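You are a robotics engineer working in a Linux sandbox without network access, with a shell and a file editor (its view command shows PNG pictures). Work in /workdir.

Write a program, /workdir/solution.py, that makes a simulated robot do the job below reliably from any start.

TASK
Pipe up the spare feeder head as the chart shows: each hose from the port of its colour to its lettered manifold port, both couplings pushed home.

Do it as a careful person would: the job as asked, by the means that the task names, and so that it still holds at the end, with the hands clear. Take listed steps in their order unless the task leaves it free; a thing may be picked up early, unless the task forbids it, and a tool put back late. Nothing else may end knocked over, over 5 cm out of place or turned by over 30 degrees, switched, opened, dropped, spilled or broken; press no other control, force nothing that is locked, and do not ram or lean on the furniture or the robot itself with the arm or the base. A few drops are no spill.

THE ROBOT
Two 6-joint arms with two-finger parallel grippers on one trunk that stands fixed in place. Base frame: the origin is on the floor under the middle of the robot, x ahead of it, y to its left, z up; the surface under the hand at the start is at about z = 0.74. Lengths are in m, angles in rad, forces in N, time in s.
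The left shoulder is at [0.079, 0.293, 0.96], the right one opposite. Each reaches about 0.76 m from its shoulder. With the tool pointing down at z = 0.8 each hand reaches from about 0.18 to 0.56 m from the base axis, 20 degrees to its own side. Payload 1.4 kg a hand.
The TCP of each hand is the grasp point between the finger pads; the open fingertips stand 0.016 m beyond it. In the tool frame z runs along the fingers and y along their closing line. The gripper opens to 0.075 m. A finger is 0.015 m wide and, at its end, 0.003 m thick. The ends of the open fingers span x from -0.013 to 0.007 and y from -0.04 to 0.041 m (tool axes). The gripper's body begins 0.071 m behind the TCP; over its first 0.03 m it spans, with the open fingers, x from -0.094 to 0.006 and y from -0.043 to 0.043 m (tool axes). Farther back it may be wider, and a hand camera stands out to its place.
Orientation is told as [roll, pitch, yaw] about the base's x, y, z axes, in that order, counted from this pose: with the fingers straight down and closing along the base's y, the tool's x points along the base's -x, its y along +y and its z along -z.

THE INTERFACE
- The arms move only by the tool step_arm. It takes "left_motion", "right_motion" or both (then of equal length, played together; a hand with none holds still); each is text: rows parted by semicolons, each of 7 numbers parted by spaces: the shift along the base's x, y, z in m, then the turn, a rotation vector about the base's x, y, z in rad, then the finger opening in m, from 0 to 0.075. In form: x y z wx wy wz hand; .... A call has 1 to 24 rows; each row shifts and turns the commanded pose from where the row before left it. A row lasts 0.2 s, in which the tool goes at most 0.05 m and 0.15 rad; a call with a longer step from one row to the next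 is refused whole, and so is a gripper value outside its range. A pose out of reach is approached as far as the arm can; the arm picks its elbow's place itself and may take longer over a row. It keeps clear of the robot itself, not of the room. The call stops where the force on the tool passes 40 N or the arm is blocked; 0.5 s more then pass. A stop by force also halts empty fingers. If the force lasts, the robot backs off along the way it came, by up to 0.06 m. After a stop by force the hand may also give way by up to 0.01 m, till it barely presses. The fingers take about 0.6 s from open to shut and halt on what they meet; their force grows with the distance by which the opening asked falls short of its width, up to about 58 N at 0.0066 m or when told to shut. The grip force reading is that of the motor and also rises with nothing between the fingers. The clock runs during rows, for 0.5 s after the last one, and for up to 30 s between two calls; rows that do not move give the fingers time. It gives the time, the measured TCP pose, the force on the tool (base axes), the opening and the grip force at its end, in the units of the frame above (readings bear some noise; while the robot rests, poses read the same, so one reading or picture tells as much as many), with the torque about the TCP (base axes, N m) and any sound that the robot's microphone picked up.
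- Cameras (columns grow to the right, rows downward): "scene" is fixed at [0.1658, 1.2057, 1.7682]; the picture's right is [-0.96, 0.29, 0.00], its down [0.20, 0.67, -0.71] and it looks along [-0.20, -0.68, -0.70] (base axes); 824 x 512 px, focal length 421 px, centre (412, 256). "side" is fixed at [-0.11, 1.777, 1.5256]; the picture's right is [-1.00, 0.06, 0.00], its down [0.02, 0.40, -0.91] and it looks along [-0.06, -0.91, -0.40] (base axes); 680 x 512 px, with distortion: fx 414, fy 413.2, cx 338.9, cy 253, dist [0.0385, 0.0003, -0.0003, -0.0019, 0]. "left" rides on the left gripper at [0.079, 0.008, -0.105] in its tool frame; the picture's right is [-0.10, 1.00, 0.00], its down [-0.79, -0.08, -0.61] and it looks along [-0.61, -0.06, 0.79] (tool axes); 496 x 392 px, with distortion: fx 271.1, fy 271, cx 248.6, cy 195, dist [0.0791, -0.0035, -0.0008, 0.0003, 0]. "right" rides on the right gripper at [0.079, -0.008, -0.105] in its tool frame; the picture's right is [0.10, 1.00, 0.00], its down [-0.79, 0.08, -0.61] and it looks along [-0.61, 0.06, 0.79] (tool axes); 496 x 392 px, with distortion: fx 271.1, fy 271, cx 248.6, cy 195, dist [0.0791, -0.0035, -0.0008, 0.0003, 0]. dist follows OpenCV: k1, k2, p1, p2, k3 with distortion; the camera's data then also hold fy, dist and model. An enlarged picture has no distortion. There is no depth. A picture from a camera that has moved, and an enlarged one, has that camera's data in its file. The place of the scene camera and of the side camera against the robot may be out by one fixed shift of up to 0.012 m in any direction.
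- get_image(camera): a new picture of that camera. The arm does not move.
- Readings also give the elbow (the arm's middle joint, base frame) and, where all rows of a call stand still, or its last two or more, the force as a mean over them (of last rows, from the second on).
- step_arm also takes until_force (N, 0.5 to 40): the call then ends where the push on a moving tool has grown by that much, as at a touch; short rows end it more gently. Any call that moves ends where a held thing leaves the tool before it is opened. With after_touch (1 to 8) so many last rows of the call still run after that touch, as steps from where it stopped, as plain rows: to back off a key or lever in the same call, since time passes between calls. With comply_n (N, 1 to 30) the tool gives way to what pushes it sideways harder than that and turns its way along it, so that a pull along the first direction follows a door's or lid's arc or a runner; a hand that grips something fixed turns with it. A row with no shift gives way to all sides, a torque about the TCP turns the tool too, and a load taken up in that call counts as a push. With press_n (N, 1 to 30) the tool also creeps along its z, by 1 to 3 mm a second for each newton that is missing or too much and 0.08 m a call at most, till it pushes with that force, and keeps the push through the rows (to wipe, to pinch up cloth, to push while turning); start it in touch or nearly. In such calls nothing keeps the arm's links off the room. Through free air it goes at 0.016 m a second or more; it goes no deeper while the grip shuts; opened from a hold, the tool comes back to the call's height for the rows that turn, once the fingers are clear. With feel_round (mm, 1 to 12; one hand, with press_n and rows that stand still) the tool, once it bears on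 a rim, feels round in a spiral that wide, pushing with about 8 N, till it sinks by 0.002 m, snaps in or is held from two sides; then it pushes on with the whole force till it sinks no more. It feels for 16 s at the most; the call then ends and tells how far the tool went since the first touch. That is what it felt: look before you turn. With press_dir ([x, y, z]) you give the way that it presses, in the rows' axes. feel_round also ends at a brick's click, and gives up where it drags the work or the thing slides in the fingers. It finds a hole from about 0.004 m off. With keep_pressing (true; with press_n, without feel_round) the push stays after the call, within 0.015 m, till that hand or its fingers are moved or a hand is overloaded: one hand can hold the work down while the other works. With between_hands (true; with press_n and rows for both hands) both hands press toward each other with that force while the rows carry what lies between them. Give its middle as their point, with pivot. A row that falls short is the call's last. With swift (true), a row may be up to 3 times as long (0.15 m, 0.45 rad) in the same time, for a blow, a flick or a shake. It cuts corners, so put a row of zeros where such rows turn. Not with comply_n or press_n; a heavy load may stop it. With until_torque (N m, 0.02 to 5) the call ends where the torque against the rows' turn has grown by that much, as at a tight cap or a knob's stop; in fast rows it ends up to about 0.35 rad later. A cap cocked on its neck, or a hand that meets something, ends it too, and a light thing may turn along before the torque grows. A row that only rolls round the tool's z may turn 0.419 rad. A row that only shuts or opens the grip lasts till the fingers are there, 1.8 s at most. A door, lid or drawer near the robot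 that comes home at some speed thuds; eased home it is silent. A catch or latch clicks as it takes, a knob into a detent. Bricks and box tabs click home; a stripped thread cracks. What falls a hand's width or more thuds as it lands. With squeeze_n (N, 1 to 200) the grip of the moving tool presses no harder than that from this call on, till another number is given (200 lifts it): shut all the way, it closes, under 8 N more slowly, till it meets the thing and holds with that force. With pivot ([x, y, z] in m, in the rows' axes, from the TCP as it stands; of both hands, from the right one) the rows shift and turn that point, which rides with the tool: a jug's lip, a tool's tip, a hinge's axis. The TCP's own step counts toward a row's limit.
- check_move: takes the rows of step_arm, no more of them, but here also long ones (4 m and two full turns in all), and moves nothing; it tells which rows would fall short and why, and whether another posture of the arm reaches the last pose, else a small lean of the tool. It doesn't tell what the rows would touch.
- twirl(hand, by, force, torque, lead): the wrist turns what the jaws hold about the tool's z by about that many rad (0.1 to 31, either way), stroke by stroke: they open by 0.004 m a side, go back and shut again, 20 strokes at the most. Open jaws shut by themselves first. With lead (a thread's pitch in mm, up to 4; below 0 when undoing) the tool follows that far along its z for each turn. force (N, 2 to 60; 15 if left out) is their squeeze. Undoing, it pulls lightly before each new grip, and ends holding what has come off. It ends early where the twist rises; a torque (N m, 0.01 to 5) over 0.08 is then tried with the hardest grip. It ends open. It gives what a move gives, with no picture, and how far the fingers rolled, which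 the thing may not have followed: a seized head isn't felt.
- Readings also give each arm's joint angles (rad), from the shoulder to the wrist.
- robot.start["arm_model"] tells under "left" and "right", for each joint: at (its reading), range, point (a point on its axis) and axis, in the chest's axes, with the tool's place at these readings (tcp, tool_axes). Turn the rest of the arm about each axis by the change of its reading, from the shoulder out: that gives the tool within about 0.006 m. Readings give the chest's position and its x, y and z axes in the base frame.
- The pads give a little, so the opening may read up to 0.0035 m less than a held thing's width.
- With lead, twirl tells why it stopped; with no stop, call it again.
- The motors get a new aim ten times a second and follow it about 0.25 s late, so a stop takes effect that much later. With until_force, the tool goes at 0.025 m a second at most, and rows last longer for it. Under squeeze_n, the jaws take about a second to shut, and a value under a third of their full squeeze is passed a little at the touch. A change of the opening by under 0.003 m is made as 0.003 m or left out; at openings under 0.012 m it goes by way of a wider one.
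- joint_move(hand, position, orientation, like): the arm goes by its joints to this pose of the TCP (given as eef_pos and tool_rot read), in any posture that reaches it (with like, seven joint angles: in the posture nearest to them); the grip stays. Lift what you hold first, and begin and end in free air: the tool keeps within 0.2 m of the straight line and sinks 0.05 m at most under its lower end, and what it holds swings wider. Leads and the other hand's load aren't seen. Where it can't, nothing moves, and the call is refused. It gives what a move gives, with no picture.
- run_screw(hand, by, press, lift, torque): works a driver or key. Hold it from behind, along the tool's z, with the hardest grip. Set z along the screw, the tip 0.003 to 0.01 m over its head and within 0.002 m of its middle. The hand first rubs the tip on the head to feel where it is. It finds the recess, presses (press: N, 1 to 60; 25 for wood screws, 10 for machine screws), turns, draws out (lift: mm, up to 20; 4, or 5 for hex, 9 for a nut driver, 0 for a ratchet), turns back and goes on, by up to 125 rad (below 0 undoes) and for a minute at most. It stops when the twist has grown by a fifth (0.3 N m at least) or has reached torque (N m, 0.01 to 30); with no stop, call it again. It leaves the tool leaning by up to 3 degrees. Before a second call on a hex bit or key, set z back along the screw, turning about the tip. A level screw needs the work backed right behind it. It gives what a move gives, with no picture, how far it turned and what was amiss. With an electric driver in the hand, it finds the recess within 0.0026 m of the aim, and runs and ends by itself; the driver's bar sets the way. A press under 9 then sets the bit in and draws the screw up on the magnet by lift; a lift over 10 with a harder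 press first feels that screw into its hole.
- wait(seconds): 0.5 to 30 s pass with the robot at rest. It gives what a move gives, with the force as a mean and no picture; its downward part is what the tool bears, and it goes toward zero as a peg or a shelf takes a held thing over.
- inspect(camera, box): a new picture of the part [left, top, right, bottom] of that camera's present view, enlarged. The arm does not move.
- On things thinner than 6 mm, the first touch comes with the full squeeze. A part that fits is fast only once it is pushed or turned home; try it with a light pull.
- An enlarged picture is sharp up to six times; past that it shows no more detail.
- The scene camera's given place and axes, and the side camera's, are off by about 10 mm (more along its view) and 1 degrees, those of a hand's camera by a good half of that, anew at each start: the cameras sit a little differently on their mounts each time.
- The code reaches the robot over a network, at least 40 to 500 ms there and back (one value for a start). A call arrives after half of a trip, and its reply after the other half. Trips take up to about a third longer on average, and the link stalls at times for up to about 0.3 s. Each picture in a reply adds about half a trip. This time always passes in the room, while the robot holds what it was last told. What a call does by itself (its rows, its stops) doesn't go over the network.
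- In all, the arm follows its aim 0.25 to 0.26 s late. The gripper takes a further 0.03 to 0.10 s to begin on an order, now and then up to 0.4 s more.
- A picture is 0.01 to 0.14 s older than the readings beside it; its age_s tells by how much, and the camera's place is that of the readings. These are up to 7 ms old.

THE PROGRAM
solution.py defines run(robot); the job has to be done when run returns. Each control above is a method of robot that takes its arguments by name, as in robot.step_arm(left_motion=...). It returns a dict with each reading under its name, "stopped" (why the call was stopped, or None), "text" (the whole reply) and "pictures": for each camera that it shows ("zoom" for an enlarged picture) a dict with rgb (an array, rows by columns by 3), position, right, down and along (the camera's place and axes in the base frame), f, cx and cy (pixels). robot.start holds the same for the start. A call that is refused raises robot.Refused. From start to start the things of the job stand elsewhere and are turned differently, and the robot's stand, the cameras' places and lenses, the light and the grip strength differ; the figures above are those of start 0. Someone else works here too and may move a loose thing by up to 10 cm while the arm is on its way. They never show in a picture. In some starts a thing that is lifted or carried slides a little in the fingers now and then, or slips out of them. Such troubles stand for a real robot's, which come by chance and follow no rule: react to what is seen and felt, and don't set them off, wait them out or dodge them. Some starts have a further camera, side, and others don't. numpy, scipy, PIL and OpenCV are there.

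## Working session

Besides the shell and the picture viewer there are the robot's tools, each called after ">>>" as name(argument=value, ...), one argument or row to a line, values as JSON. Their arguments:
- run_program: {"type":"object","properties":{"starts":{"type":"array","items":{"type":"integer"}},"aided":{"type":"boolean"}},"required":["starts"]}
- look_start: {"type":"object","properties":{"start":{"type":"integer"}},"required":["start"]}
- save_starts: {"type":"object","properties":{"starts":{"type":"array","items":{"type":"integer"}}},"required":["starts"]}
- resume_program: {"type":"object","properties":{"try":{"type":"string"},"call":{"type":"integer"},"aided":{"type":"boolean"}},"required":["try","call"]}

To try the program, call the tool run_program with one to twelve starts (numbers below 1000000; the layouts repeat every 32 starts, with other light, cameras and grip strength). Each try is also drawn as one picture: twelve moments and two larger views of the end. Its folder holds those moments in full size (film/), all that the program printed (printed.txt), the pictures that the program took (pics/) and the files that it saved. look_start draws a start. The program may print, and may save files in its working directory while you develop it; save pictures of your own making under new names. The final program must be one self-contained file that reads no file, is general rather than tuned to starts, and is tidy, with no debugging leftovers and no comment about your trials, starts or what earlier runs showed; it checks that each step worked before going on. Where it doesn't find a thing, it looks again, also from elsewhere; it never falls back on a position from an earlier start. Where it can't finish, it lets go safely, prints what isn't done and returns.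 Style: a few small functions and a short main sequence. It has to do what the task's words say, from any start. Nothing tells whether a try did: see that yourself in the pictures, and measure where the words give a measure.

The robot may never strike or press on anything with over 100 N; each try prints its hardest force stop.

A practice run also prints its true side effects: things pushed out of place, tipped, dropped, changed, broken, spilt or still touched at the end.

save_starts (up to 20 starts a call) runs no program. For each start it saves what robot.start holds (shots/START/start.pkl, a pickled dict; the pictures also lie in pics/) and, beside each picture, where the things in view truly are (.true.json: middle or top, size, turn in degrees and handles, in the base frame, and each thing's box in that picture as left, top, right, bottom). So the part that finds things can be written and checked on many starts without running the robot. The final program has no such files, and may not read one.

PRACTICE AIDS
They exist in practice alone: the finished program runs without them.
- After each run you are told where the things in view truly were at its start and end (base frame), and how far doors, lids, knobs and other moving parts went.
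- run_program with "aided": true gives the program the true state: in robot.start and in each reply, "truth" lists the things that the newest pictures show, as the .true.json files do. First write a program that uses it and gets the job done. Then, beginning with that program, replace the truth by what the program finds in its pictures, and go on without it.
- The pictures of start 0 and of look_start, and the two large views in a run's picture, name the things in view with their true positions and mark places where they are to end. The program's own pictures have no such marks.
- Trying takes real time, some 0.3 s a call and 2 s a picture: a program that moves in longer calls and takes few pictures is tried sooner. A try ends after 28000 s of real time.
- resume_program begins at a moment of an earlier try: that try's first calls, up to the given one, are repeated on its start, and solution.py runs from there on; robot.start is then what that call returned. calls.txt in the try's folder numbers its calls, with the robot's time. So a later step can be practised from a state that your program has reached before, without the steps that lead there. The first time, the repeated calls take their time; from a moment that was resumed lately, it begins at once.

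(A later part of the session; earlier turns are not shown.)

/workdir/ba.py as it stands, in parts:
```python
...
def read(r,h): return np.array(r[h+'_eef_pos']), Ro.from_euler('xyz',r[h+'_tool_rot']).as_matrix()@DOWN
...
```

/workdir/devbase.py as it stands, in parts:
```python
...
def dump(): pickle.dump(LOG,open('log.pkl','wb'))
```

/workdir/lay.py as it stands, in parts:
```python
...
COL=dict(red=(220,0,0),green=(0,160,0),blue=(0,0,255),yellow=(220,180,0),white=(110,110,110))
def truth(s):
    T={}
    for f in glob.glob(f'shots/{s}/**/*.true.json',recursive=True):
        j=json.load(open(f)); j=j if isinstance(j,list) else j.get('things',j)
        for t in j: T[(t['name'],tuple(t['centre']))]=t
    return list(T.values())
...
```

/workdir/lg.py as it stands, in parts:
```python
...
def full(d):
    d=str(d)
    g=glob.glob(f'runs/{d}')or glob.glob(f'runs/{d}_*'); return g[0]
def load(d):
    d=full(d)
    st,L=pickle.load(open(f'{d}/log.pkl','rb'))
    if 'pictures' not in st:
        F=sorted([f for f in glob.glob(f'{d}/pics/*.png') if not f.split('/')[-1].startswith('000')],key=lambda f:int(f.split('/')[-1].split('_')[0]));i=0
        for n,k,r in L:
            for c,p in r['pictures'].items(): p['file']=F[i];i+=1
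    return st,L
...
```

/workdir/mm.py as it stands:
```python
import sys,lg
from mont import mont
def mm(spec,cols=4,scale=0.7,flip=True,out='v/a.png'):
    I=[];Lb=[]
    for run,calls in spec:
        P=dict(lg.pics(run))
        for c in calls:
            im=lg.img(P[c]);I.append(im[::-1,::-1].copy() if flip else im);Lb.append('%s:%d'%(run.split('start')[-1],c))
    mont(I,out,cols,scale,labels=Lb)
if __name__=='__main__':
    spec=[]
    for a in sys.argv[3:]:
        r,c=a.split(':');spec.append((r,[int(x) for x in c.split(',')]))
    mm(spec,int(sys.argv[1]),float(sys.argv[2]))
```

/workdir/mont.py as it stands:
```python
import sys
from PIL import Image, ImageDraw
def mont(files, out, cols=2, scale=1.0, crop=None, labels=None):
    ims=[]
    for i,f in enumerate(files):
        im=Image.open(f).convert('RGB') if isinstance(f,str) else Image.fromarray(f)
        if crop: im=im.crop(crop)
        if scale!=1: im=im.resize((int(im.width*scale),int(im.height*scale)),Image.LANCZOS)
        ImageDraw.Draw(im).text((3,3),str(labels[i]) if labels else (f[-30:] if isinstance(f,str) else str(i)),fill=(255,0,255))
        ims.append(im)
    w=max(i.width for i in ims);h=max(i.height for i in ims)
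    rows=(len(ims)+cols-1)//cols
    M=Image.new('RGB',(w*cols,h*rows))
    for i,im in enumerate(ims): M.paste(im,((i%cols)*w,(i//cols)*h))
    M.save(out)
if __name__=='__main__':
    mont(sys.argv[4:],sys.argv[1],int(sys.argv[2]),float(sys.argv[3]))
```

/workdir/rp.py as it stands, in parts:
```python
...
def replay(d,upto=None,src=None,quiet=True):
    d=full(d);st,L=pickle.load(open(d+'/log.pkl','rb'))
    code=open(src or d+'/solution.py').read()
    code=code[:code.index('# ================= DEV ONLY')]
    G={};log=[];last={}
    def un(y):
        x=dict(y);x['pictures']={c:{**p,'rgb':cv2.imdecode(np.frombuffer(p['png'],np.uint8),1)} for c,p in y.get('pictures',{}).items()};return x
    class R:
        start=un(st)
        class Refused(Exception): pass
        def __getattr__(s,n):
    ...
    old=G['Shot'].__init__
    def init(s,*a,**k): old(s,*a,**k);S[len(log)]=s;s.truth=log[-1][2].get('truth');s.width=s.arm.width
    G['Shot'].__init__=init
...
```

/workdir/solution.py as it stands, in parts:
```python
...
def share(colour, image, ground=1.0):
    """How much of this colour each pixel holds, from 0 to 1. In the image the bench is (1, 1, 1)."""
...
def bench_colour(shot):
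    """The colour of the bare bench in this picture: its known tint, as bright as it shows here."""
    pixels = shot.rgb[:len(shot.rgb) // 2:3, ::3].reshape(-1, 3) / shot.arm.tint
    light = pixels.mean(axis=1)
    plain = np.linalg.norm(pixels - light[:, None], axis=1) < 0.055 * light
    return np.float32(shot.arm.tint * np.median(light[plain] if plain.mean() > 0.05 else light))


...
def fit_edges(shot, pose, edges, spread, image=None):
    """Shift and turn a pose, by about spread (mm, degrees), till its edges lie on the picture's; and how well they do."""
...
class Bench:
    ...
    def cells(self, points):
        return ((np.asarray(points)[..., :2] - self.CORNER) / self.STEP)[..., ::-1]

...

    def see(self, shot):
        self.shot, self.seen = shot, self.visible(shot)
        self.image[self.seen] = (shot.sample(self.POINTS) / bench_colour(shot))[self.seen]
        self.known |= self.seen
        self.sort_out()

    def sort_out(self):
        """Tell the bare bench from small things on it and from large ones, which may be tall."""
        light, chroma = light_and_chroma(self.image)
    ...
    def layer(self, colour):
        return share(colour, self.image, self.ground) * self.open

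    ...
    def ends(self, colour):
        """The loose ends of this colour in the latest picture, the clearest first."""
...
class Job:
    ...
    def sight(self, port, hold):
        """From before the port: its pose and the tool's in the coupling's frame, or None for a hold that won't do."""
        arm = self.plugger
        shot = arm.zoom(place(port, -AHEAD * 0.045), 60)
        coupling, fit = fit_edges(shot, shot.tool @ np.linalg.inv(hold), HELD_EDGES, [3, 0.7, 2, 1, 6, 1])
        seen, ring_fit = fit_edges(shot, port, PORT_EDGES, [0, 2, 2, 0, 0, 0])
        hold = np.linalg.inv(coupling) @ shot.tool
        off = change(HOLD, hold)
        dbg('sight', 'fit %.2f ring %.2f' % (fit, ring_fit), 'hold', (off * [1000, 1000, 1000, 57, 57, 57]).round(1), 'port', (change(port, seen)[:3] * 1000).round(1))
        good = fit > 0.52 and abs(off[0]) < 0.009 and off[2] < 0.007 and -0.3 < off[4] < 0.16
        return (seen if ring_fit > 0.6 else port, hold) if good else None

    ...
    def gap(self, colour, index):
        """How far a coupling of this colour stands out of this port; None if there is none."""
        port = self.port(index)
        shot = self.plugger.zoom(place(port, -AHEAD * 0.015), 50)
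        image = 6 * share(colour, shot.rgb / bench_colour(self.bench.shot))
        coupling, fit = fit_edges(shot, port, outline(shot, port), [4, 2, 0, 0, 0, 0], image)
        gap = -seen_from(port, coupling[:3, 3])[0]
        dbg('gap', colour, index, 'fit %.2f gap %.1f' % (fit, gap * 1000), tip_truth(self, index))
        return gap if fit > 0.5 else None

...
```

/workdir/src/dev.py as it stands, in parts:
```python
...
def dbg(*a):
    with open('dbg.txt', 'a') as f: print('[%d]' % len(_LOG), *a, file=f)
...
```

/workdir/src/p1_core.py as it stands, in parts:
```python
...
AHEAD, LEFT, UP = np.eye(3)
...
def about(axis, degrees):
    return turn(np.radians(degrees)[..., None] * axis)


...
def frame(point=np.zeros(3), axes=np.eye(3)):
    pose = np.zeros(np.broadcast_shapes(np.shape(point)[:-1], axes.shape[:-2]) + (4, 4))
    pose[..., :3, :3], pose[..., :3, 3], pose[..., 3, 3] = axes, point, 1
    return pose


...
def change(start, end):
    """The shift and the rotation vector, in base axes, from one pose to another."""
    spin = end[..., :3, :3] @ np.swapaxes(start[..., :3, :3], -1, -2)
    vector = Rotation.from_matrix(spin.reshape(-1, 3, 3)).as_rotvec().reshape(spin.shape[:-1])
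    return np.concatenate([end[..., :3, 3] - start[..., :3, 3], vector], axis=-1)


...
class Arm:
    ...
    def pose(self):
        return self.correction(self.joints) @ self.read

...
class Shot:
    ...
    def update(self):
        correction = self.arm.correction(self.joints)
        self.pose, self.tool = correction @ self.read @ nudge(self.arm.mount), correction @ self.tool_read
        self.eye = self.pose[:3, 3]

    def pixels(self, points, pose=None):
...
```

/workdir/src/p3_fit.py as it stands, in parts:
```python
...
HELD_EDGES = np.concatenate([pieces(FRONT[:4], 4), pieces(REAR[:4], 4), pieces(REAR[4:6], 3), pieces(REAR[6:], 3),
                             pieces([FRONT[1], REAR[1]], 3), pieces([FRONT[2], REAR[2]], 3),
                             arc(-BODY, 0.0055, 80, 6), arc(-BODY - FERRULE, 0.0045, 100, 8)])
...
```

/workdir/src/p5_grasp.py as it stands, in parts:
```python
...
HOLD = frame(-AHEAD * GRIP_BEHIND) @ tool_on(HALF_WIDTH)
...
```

View /workdir/v/a.png

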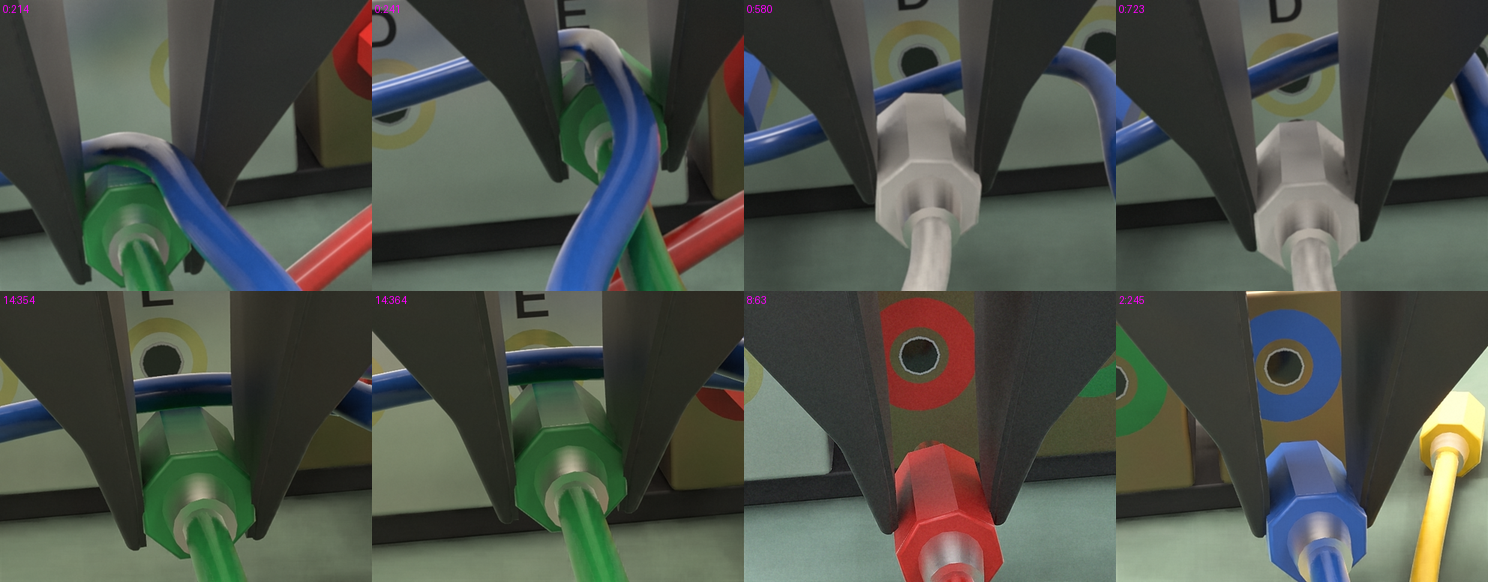

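```bash
cd /workdir && cat > snap.py <<'E'
"""replay a run, keep a copy of the bench after each see()"""
from rp import *
import copy as cp
def benches(run,calls,src=None):
    import rp
    out={}
    d=full(run);code=open(src or d+'/solution.py').read()
    code=code.replace("        self.sort_out()\n\n    def sort_out","        self.sort_out()\n        _keepb(self,len(_LOG))\n\n    def sort_out",1)
    open('/tmp/s_%d.py'%os.getpid(),'w').write(code)
    import builtins
    def kb(b,n):
        if n in calls:
            c=cp.copy(b);c.image=b.image.copy();c.known=b.known.copy();c.plugged=set(b.plugged);out[n]=c
    builtins._keepb=kb
    G,S,keep,L=replay(run,max(calls)+1,'/tmp/s_%d.py'%os.getpid())
    return G,out,S,keep
E
cat > t1.py <<'E'
from snap import *
I=[]
for run,calls,col in (('027_start14',[120,549],['blue','white']),('027_start8',[196],['blue'])):
    G,B,S,keep=benches(run,calls)
    G['dbg']=print
    for n,c in zip(calls,col):
        b=B[n];print(run,n,len(b.ends(c)))
        t=[x for x in S[n].truth if x['name']==c+' coupling'];p=min(t,key=lambda x:x['centre'][2])['centre']
        cx,cy=np.int32(b.cells(p));sl=np.s_[max(cy-70,0):cy+70,cx-70:cx+70]
        for im in (np.uint8(np.clip(b.image*110,0,255))*(0.5+0.5*b.seen[...,None]),np.dstack([b.layer(c)*255,b.open*80,b.tall*255])):
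            I.append(cv2.resize(np.uint8(im[sl][::-1,::-1]),(280,280),interpolation=0))
mont(I,'v/a.png',6,0.9)
E
time python t1.py
```

```text
cand blue [0.5684 0.5409] 8.0 1.3 0.79 [27, 2]
cand blue [0.5759 0.5034] 17.0 1.26 0.76 [27, 1]
cand blue [0.5683 0.5409] 8.0 1.3 0.8 [27, 2]
cand blue [0.5754 0.5033] 17.0 1.27 0.76 [27, 1]
027_start14 120 2
cand white [0.3434 0.3343] 65.0 1.3 0.64 [26, 1]
cand white [0.3435 0.3349] 65.0 1.3 0.64 [26, 1]
027_start14 549 0
027_start8 196 0
real	1m11.305s
user	1m30.315s
sys	0m2.001s
```

View /workdir/v/a.png

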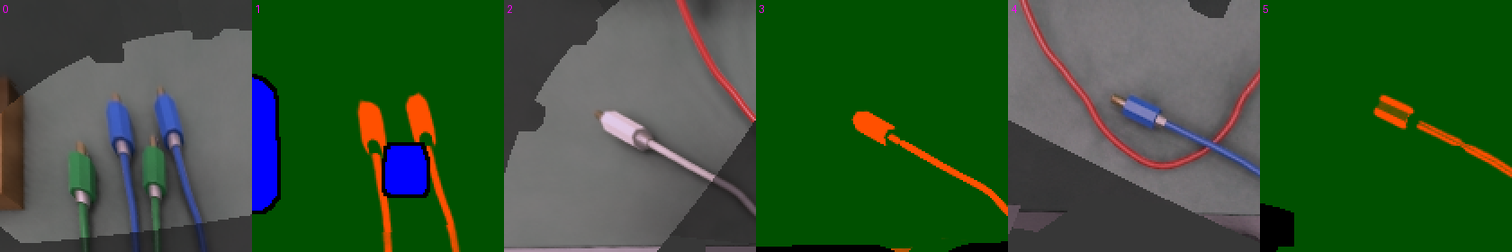

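```bash
cd /workdir && mkdir -p ds && cat > mkds.py <<'E'
"""dataset of bench pictures and in-hand zooms from runs"""
from rp import *
import builtins,sys
def pack(s):
    return dict(png=cv2.imencode('.png',np.uint8(s.rgb))[1].tobytes(),focal=s.focal,centre=s.centre,dist=s.dist,pose=s.pose,tool=s.tool,width=s.width,tint=s.arm.tint,side=s.arm.side,truth=s.truth)
for run in sys.argv[1:]:
    d=full(run);code=open(d+'/solution.py').read();out=[]
    code=code.replace("    def see(self, shot):\n","    def see(self, shot):\n        _keep('see',len(_LOG),shot,head=self.head,plugged=set(self.plugged))\n",1)
    code=code.replace("        coupling, fit = fit_edges(shot, shot.tool @","        _keep('sight',len(_LOG),shot,port=port,hold=hold)\n        coupling, fit = fit_edges(shot, shot.tool @",1)
    code=code.replace("        image = 6 * share(colour, shot.rgb / bench_colour(self.bench.shot))","        _keep('gap',len(_LOG),shot,port=port,colour=colour,index=index,bench=bench_colour(self.bench.shot))\n        image = 6 * share(colour, shot.rgb / bench_colour(self.bench.shot))",1)
    builtins._keep=lambda kind,n,s,**k:out.append(dict(kind=kind,n=n,run=run,**pack(s),**k))
    f='/tmp/s_%d.py'%os.getpid();open(f,'w').write(code)
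    replay(run,None,f)
    pickle.dump(out,open('ds/%s.pkl'%run,'wb'));print(run,len(out),flush=True)
E
sed -i 's/old(s,\*a,\*\*k);S\[len(log)\]=s;/old(s,*a,**k);S[len(log)]=s if not os.environ.get("LEAN") else None;/' rp.py
export LEAN=1 OMP_NUM_THREADS=1 OPENBLAS_NUM_THREADS=1
(python mkds.py 027_start0 027_start5 027_start8 > ds/a.txt 2>&1 &) ; python mkds.py 027_start19 027_start14 027_start2; sleep 20; cat ds/a.txt; du -sh ds
```

```text
7 False
027_start19 168
9 False
027_start14 113
9 False
027_start2 98
4 False
027_start0 155
10 False
027_start5 65
8 False
027_start8 115
186M	ds
```

```bash
cd /workdir && cat > dsl.py <<'E'
import pickle,glob,types,numpy as np,cv2,os,subprocess
from mont import mont
np.set_printoptions(precision=3,suppress=True,linewidth=200)
def code():
    src=''.join(open(f).read() for f in sorted(glob.glob('src/p*.py')))
    G={'dbg':lambda*a:0};exec(compile(src,'src','exec'),G);return G
def items(kind,pat='*'):
    for f in sorted(glob.glob('ds/%s.pkl'%pat)):
        for e in pickle.load(open(f,'rb')):
            if e['kind']==kind: yield e
def shot(G,e):
    s=G['Shot'].__new__(G['Shot']);s.rgb=cv2.imdecode(np.frombuffer(e['png'],np.uint8),1).astype(np.float32)
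    for k in ('focal','centre','dist','pose','tool','width'): setattr(s,k,e[k])
    s.eye=s.pose[:3,3];s.arm=types.SimpleNamespace(tint=e['tint'],side=e['side']);return s
def draw(s,pose,edges,G,im=None,col=(255,0,255),k=2):
    if im is None: im=cv2.resize(np.uint8(s.rgb),None,fx=k,fy=k)
    for a,b in s.pixels(G['place'](pose,edges))*k+(k-1)/2: cv2.line(im,tuple(np.int32(a*16)),tuple(np.int32(b*16)),col,1,cv2.LINE_AA,4)
    return im
E
cat > t2.py <<'E'
from dsl import *
G=code();globals().update(G)
want={('2',245),('2',446),('2',563),('0',470),('0',667),('8',403),('0',569),('0',701)}
I=[];Lb=[]
for e in items('sight'):
    if (e['run'].split('start')[1],e['n']) in want:
        s=shot(G,e);c,fit=fit_edges(s,s.tool@np.linalg.inv(e['hold']),HELD_EDGES,[3,0.7,2,1,6,1])
        c2,fit2=fit_edges(s,s.tool@np.linalg.inv(e['hold']),HELD_EDGES,[4,0.7,3,4,8,1.5])
        im=draw(s,c,HELD_EDGES,G,k=1);draw(s,c2,HELD_EDGES,G,im,(0,255,255),k=1)
        h,w=im.shape[:2];I.append(np.ascontiguousarray(im[:int(h*.72),w//5:-w//5][::-1,::-1]));Lb.append('%s:%d %.2f %.2f'%(e['run'][9:],e['n'],fit,fit2))
        print(Lb[-1],(change(HOLD,np.linalg.inv(c2)@s.tool)*[1000,1000,1000,57,57,57]).round(1))
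mont(I,'v/a.png',4,1.2,labels=Lb)
E
python t2.py; sed -n 8,28p src/p3_fit.py
```

```text
0:470 0.48 0.59 [ 8.1 -0.9 -1.2  7.4  0.1  0.1]
0:569 0.52 0.57 [  2.1   0.2  -4.1  -4.1 -22.    1.1]
0:667 0.43 0.46 [-5.   0.6 -4.  -7.3 -7.5 -0.3]
0:701 0.36 0.41 [-6.7 -0.4 -3.6  0.6  5.8 -0.2]
2:245 0.45 0.58 [ 2.2  0.1  6.5  0.6 -1.4 -0.3]
2:446 0.52 0.52 [6.5 0.2 1.  0.5 1.7 0.4]
2:563 0.48 0.55 [  6.9   2.7   3.8 -10.9   2.9   0.1]
8:403 0.35 0.40 [ 2.4  0.1  2.9 -0.9 -5.6  1. ]
REAR = FRONT - AHEAD * BODY

# Boxes in the head's frame: the base plate, the port blocks, and the gauge and nozzles on them.
HEAD_BOXES = np.array([[[-0.006, -0.255, -0.04], [0.07, 0.21, -0.032]], [[0, -0.25, -0.04], [0.05, 0.205, 0.026]],
                       [[0.04, -0.021, -0.04], [0.066, 0.021, 0.053]]]
                      + [[[0.02, y - 0.014, -0.04], [0.06, y + 0.014, 0.053]] for y in PORT_Y[COLOURED]])
PLUGGED_BOX = np.array([[-0.05, -0.01, -0.01], [0, 0.01, 0.01]])


def finger_corners(width):
    """The corners of each finger at this opening, in tool axes."""
    side = np.array([[x, width / 2 + y, z] for x, thick, z in (
        (0.007, 0.003, 0.015), (-0.005, 0.003, 0.015), (0.007, 0.028, -0.058), (-0.086, 0.028, -0.058)) for y in (0, thick)])
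    return np.array([side, side * [1, -1, 1]])


def pieces(corners, parts):
    """A line through these corners, cut into short pieces: (start, end) for each."""
    corners = np.asarray(corners, float)
    steps = np.linspace(0, len(corners) - 1, (len(corners) - 1) * parts + 1)
    points = np.transpose([np.interp(steps, np.arange(len(corners)), column) for column in corners.T])
```

View /workdir/v/a.png

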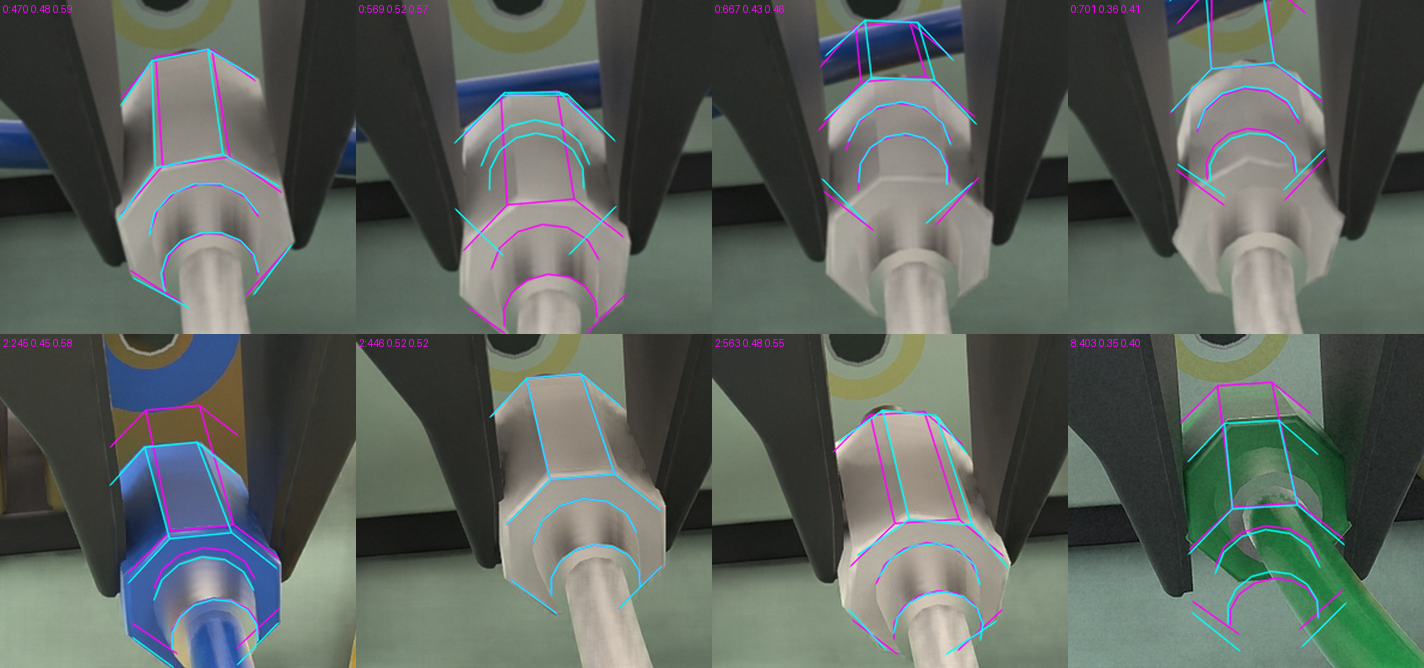

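```bash
cd /workdir && cat > t3.py <<'E'
import re,glob,numpy as np,lg
num=lambda s:[float(x) for x in re.findall(r'-?\d+\.?\d*',s)]
for f in sorted(glob.glob('runs/027_*/dbg.txt')):
    out=[];d=None
    for l in open(f):
        if '] down' in l: d=num(l);st='True' in l
        if '] close' in l: cl=l.split()[4] if len(l.split())>4 else ''
        if '] sight ' in l and d:
            v=num(l);out.append('%d:%.0f/%.0f%s>%.0f'%(d[0],d[3],d[9],'' if st else '!',v[5]));d=None
    print(f[9:16],' '.join(out))
st,L=lg.load('027_start0')
for n in (77,78,565,566,567,129):
    print(n,L[n-1][0],{k:(v[:60] if isinstance(v,str) else v) for k,v in L[n-1][1].items() if 'motion' not in k},L[n-1][2].get('left_eef_pos'),L[n-1][2].get('left_force'),str(L[n-1][2].get('stopped'))[:70])
E
python t3.py
```

```text
start0/ 72:2/2>3 100:1/3>-0 124:2/2>3 153:2/2>-3 178:1/3>-0 210:2/3>-4 463:1/2>0 487:-0/2>-2 562:3/2>4 660:2/3>-5 694:2/2>-5 716:0/4>-0 812:0/4>-1
start14 56:-1/2>-2 84:-0/2>-2 149:5/3>2 187:1/2>-5 212:-0/3>-2 321:1/3>2 350:0/1>-3 431:1/3>-4 523:-1/2>-2 599:-1/2>-2 663:7/0>3 694:-1/2>-2
start19 106:2/1>-2 136:2/2>-1 215:2/3>-1 356:6/3>3 438:2/0>-1 622:2/3>4 759:2/2>-1 842:2/3>-2 876:2/0>-0 1075:2/2>-1 1105:1/2>-1
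start2/ 126:7/2>-1 156:1/3>-0 238:9/1>4 259:2/3>-0 289:1/2>-1 315:5/0>5 348:3/2>0 439:4/2>1 459:5/2>1 556:4/2>4 576:5/2>1 611:5/1>1 642:1/3>-1
start5/ 56:1/3>-1 86:2/2>-1 162:2/3>-0 191:3/4>-2 215:1/2>-0 254:4/1>2 297:2/2>-1 329:2/1>-1 401:1/3>-1 430:2/2>-1
start8/ 56:7/-0>-2 76:1/2>-2 106:-0/2>-2 171:1/2>-2 205:0/2>-3 358:1/2>-1 399:1/2>3 413:1/1>-6 471:1/2>-2 499:-0/3>-2 678:2/2>-2
77 step_arm {} [0.3892, 0.0243, 0.795] [-1.4, 1.2, 0.5] None
78 step_arm {} [0.4068, 0.0212, 0.7951] [-1.3, -0.1, -0.5] None
565 step_arm {} [0.4722, 0.3395, 1.2877] [0.2, -0.7, 0.3] None
566 step_arm {} [0.3828, 0.172, 0.874] [-0.4, 0.3, 0.2] None
567 step_arm {} [0.3908, 0.1238, 0.7975] [-1.8, 1.2, 0.6] None
129 step_arm {} [0.3885, -0.0666, 0.7989] [-1.4, 1.5, 0.3] None
```

```bash
cd /workdir && cat > t4.py <<'E'
from dsl import *
import time
G=code();globals().update(G)
R=[];t=time.time()
for e in items('sight'):
    if abs(e['hold']-HOLD).max()>1e-9: continue
    s=shot(G,e);p=s.tool@np.linalg.inv(HOLD)
    off=lambda c:(change(HOLD,np.linalg.inv(c)@s.tool)*[1000,1000,1000,57,57,57])
    c,fit=fit_edges(s,p,HELD_EDGES,[3,0.7,2,1,6,1])
    F=[fit_edges(s,p@frame([-0.004,0,-z],about(AHEAD,r)),HELD_EDGES,[3,0.7,2,3,4,1]) for r in (0,-9,9,-18,18) for z in (-0.002,0.003)]
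    F.sort(key=lambda f:-f[1]);c2,f2=F[0]
    R.append((e,c,fit,c2,f2))
    if f2<0.58 or f2-fit>0.03 or abs(off(c)-off(c2))[[0,2,4]].max()>3: print(e['run'][9:],e['n'],'%.2f'%fit,off(c).round(0),'%.2f'%f2,off(c2).round(0))
print(len(R),time.time()-t,np.percentile([r[4] for r in R],[10,25,50,75]))
I=[];Lb=[]
for e,c,fit,c2,f2 in sorted(R,key=lambda r:r[4])[:10]:
    s=shot(G,e);im=draw(s,c2,HELD_EDGES,G,None,(255,0,255),k=1);h,w=im.shape[:2]
    I.append(np.ascontiguousarray(im[:int(h*.72),w//5:-w//5][::-1,::-1]));Lb.append('%s:%d %.2f'%(e['run'][9:],e['n'],f2))
mont(I,'v/a.png',5,0.95,labels=Lb)
E
python t4.py
```

```text
0 79 0.58 [ 5.  0.  3. -1. -1.  0.] 0.65 [  5.   2.   3. -10.  -1.   0.]
0 470 0.48 [ 6. -0.  0.  3.  1. -0.] 0.59 [ 8. -1. -1.  8.  0.  0.]
0 569 0.52 [ 6.  0.  4. -0. -0.  0.] 0.59 [ 8.  2.  3. -9. -1.  0.]
0 667 0.43 [-1. -0. -5. -0. -8. -1.] 0.60 [ 5.  2.  3. -8. -2.  0.]
0 701 0.36 [-5. -1. -5.  0. -0.  1.] 0.57 [  4.   3.   2. -18.  -1.   1.]
14 328 0.63 [ 3.  0.  2. -2. -0. -0.] 0.67 [ 4.  1.  2. -4. -1. -0.]
19 629 0.57 [ 0. -0.  4.  2. -1. -0.] 0.66 [ 1. -2.  3. 11. -1. -0.]
19 849 0.56 [10. -0. -2. -0. -7.  1.] 0.56 [10. -0. -2. -1. -7.  1.]
2 245 0.45 [4. 0. 4. 1. 7. 0.] 0.69 [ 6. -0.  4. -0. -3.  0.]
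2 293 0.63 [ 8. -0. -1.  2. -1. -0.] 0.67 [ 9. -1. -1.  6. -1.  0.]
2 322 0.56 [ 1. -0.  5.  1.  0. -1.] 0.70 [ 6. -2.  2. 11. -1.  0.]
2 352 0.55 [ 5. -0.  0.  1. -6.  0.] 0.65 [ 5. -2.  0. 14. -6. -0.]
2 446 0.52 [6. 0. 1. 0. 2. 0.] 0.53 [6. 0. 1. 1. 2. 0.]
2 466 0.53 [ 8.  0.  1.  1.  1. -0.] 0.53 [ 8.  0.  1.  1.  1. -0.]
2 563 0.48 [ 7.  1.  4. -1.  3.  0.] 0.55 [  8.   3.   3. -11.   3.  -0.]
2 583 0.52 [8. 0. 1. 0. 2. 0.] 0.53 [8. 0. 1. 1. 2. 0.]
5 258 0.53 [ 4. -0.  2.  2. -3. -1.] 0.64 [ 3. -2.  2. 12. -3. -1.]
5 333 0.53 [ 6. -0. -1.  3.  0. -0.] 0.59 [ 6. -1. -1.  7. -0. -0.]
5 434 0.64 [ 8. -0. -1.  3. -1. -0.] 0.67 [ 9. -0. -1.  4. -1. -1.]
8 63 0.35 [ 0. -1. -2.  1. -9.  0.] 0.67 [10. -3.  5. 11. -2. -1.]
8 209 0.59 [ 5. -0. -3.  1. -5. -1.] 0.67 [ 5. -1. -3.  8. -5. -1.]
8 403 0.35 [ 2.  0.  3. -1.  4. -0.] 0.43 [ 8.  3.  5. -5.  6.  1.]
8 417 0.58 [  4.   0.  -6.  -0. -14.  -1.] 0.43 [ 2. -0.  1.  5. -8.  1.]
70 63.035945653915405 [0.572 0.605 0.655 0.679]
```

View /workdir/v/a.png

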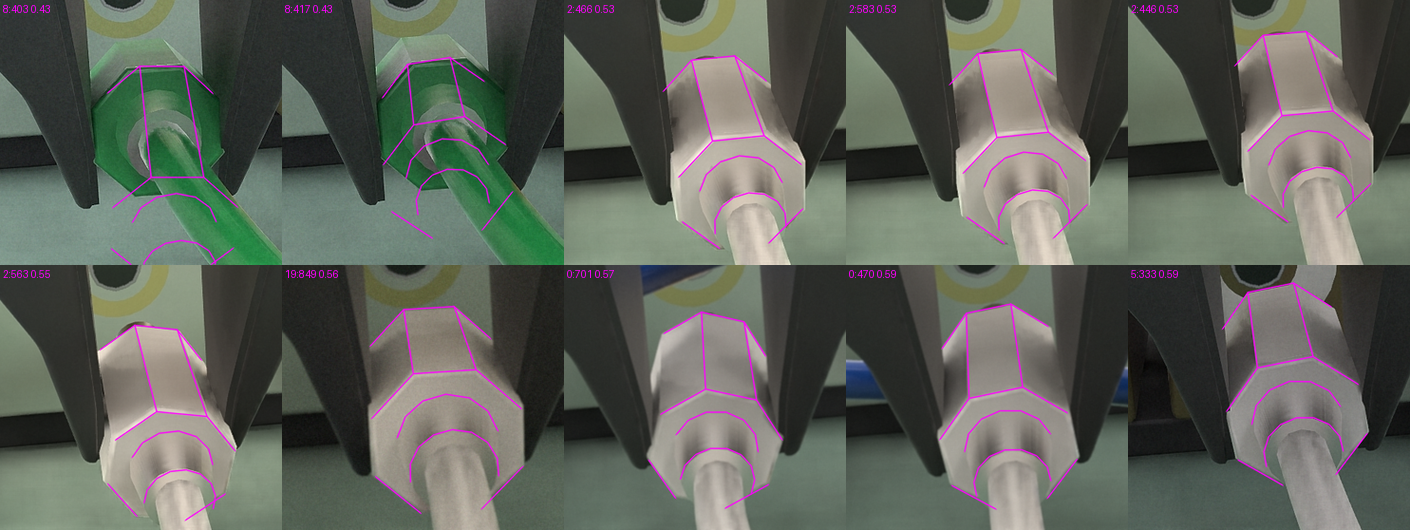

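```bash
cd /workdir && cat > t5.py <<'E'
import lg,numpy as np
for run,col,y in (('027_start19','red',0.262),('027_start5','blue',0.172),('027_start2','white',0.178),('027_start8','white',0.312)):
    st,L=lg.load(run);last=None;out=[]
    for i,(n,k,r) in enumerate(L):
        if n not in('get_image','inspect'): continue
        for t in r.get('truth') or []:
            if t['name']==col+' coupling' and abs(t['centre'][1]-y)<0.01 and t['centre'][2]>0.77 and t['centre'][0]>0.455:
                v=(t['centre'][0],round(t['yaw']),round(t['tilt']))
                if v!=last: out.append('%d:%.4f/%d/%d'%(i+1,*v));last=v
    print(run,' '.join(out[:14]));del L
E
python t5.py; awk -F'[][]' '$2>=198 && $2<=208' runs/027_start5/dbg.txt | cut -c1-110 | grep -v cand;  awk -F'[][]' '$2>=142 && $2<=154' runs/027_start19/dbg.txt | cut -c1-110 | grep -v cand
```

```text
027_start19 157:0.4670/-88/91 251:0.4650/-87/90 262:0.4650/-86/90 295:0.4640/-87/90 381:0.4640/-87/91 392:0.4630/-86/90 481:0.4630/-86/91
027_start5 210:0.4670/-90/91 222:0.4670/-89/91 249:0.4650/-87/90 258:0.4650/-88/90
027_start2 488:0.4650/89/90 606:0.4650/90/90
027_start8 529:0.4670/-87/90 717:0.4670/-81/90
[198] push 0 tip [-1.2  0.4  1.7] depth -1.2 [-3.4  0.5  1.9] None False 
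[199] push 3 tip [0.9 0.3 1.9] depth 0.1 [-5.   0.7 -0.4] None False 
[200] push 6 tip [2.7 1.  2.9] depth 1.1 [-7.4  1.2 -0.7] None False 
[201] push 9 tip [4.4 1.1 3.5] depth 2.0 [-9.   1.1 -2.3] None False 
[202] push 12 tip [8.  1.5 4. ] depth 4.7 [-8.   0.4 -3.7] None False 
[203] push 12 tip [9.2 1.5 3.6] depth 5.9 [-13.7  -0.4   2.4] None False 
[204] push 15 tip [10.4  1.5  4.5] depth 6.3 [-16.4   2.    0.1] None False 
[205] push 19 tip [14.6  1.   4.7] depth 10.5 [-10.4   0.9   0.6] None True 
[206] eased [-1.  -0.1 -2.7] 
[142] at 2 [-3.3 -1.1  1.3] (0.450 0.261 0.779 h2 t92)
[143] push 0 tip [-2.  -0.8  0.5] depth -2.0 [-1.  -0.3 -0.7] None False 
[144] push 3 tip [3.  0.4 1.7] depth 2.2 [-2.8  0.5 -1.5] None False 
[145] push 3 tip [4.2 0.3 1.4] depth 3.4 [-5.5  0.5  2.4] None False 
[146] push 6 tip [6.2 0.6 2.6] depth 4.6 [-4.7  0.2 -1.2] None False 
[147] push 9 tip [10.3  0.1  3.2] depth 7.9 [-9.7  0.4 -1.9] None False 
[148] push 9 tip [11.1  0.4  2.6] depth 8.7 [-12.1   0.3   2.7] None False 
[149] push 12 tip [12.4  0.2  3.4] depth 9.1 [-12.8   0.9   0.1] None False 
[150] push 15 tip [13.5  0.9  4.1] depth 9.4 [-11.9   1.   -1. ] None False 
[151] push 19 tip [14.   0.3  4.2] depth 10.0 [-12.1   0.3   1.4] None False 
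[152] push 23 tip [17.9  0.5  4.8] depth 13.8 [-8.5  0.5 -1.7] None True 
[153] eased [-1.   0.6  1.1] 
```

```bash
cd /workdir && cat > stops.py <<'E'
import lg,sys
for run in sys.argv[1:]:
    st,L=lg.load(run);out=[]
    for i,(n,k,r) in enumerate(L):
        s=r.get('stopped');h=r.get('heard')
        if (s and 'until_force' not in k) or (h and 'snap' not in str(h)):
            side='left' if 'left_motion' in k else 'right'
            out.append('%d %s %s %s|%s'%(i+1,side[0],[round(v,2) for v in r[side+'_eef_pos']],str(s).split(':')[1][:28] if s else '',h or ''))
    print(run,'; '.join(out))
E
python stops.py 027_start2 027_start8 027_start14; python mm.py 4 0.7 027_start2:52,66,68,76
```

```text
027_start2 482 l [0.46, 0.18, 0.79]  the arm was blocked (hand o|; 483 l [0.46, 0.18, 0.79]  the force on the tool passe|snap; 513 l [0.39, 0.18, 0.79] |pop; 600 l [0.46, 0.18, 0.79]  the arm was blocked (hand o|; 601 l [0.46, 0.18, 0.79]  the arm was blocked (hand o|snap
027_start8 393 l [0.38, 0.12, 0.95] |thud; 709 l [0.39, 0.22, 0.78] |pop
027_start14 279 l [0.4, -0.02, 0.79] |pop; 572 l [0.4, 0.12, 0.79] |pop
```

View /workdir/v/a.png

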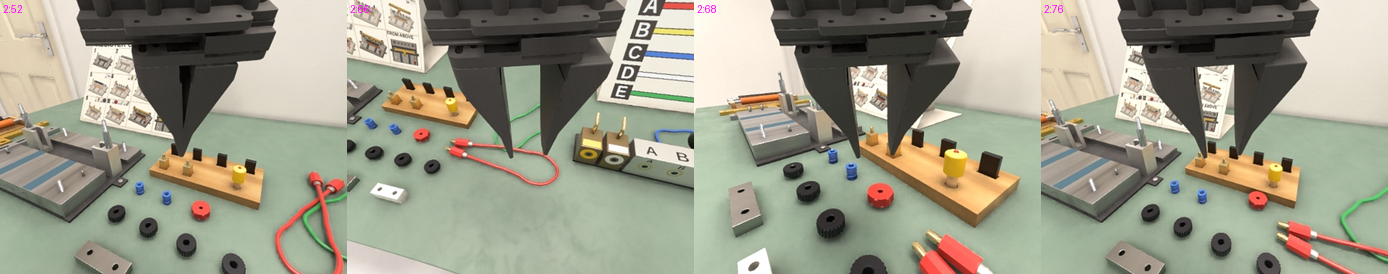

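```bash
cd /workdir && cat > lay2.py <<'E'
import numpy as np,cv2
from lay import truth,COL
from mont import mont
ims=[]
for s in range(32):
    T=truth(s);o=[t for t in T if 'coupling' not in t['name'] and 'hose' not in t['name']][0]
    ref={'end cone':(0.483,-0.605),'jogger pad':(0.323,0.685),'thumb nut':(0.387,0.647)}[o['name']]
    off=np.array(o['centre'][:2])-ref;C=np.array([0.478,0.172])+off
    im=np.full((150,300,3),255,np.uint8);px=lambda p:(int((0.50-p[1]+C[1])*290),int((0.28-p[0]+C[0])*290))
    cv2.rectangle(im,px(C+[0,0.205]),px(C+[0.06,-0.25]),(160,160,160),-1)
    cv2.rectangle(im,px(C+[0,0.19]),px(C+[-0.15,-0.235]),(225,225,225),1)
    for c,col in COL.items():
        e=[]
        for t in [t for t in T if t['name']==c+' coupling']:
            a=np.radians(t['yaw']+90);d=np.array([np.cos(a),np.sin(a)]);p=np.array(t['centre'][:2])
            H=[h for h in T if h['name']==c+' hose'][0]
            if d@(p-H['centre'][:2])<0: d=-d
            cv2.line(im,px(p+d*0.02),px(p-d*0.02),col,3);cv2.line(im,px(p),px(p-d*0.22),col,1);e.append(p-d*0.22)
        cv2.line(im,px(e[0]),px(e[1]),col,1)
    cv2.putText(im,'%.2f %.2f'%tuple(C),(200,145),0,0.4,(0,0,0),1);ims.append(im)
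mont(ims,'v/a.png',5,1,labels=list(range(32)))
E
python lay2.py
```

```text
(no output)
```

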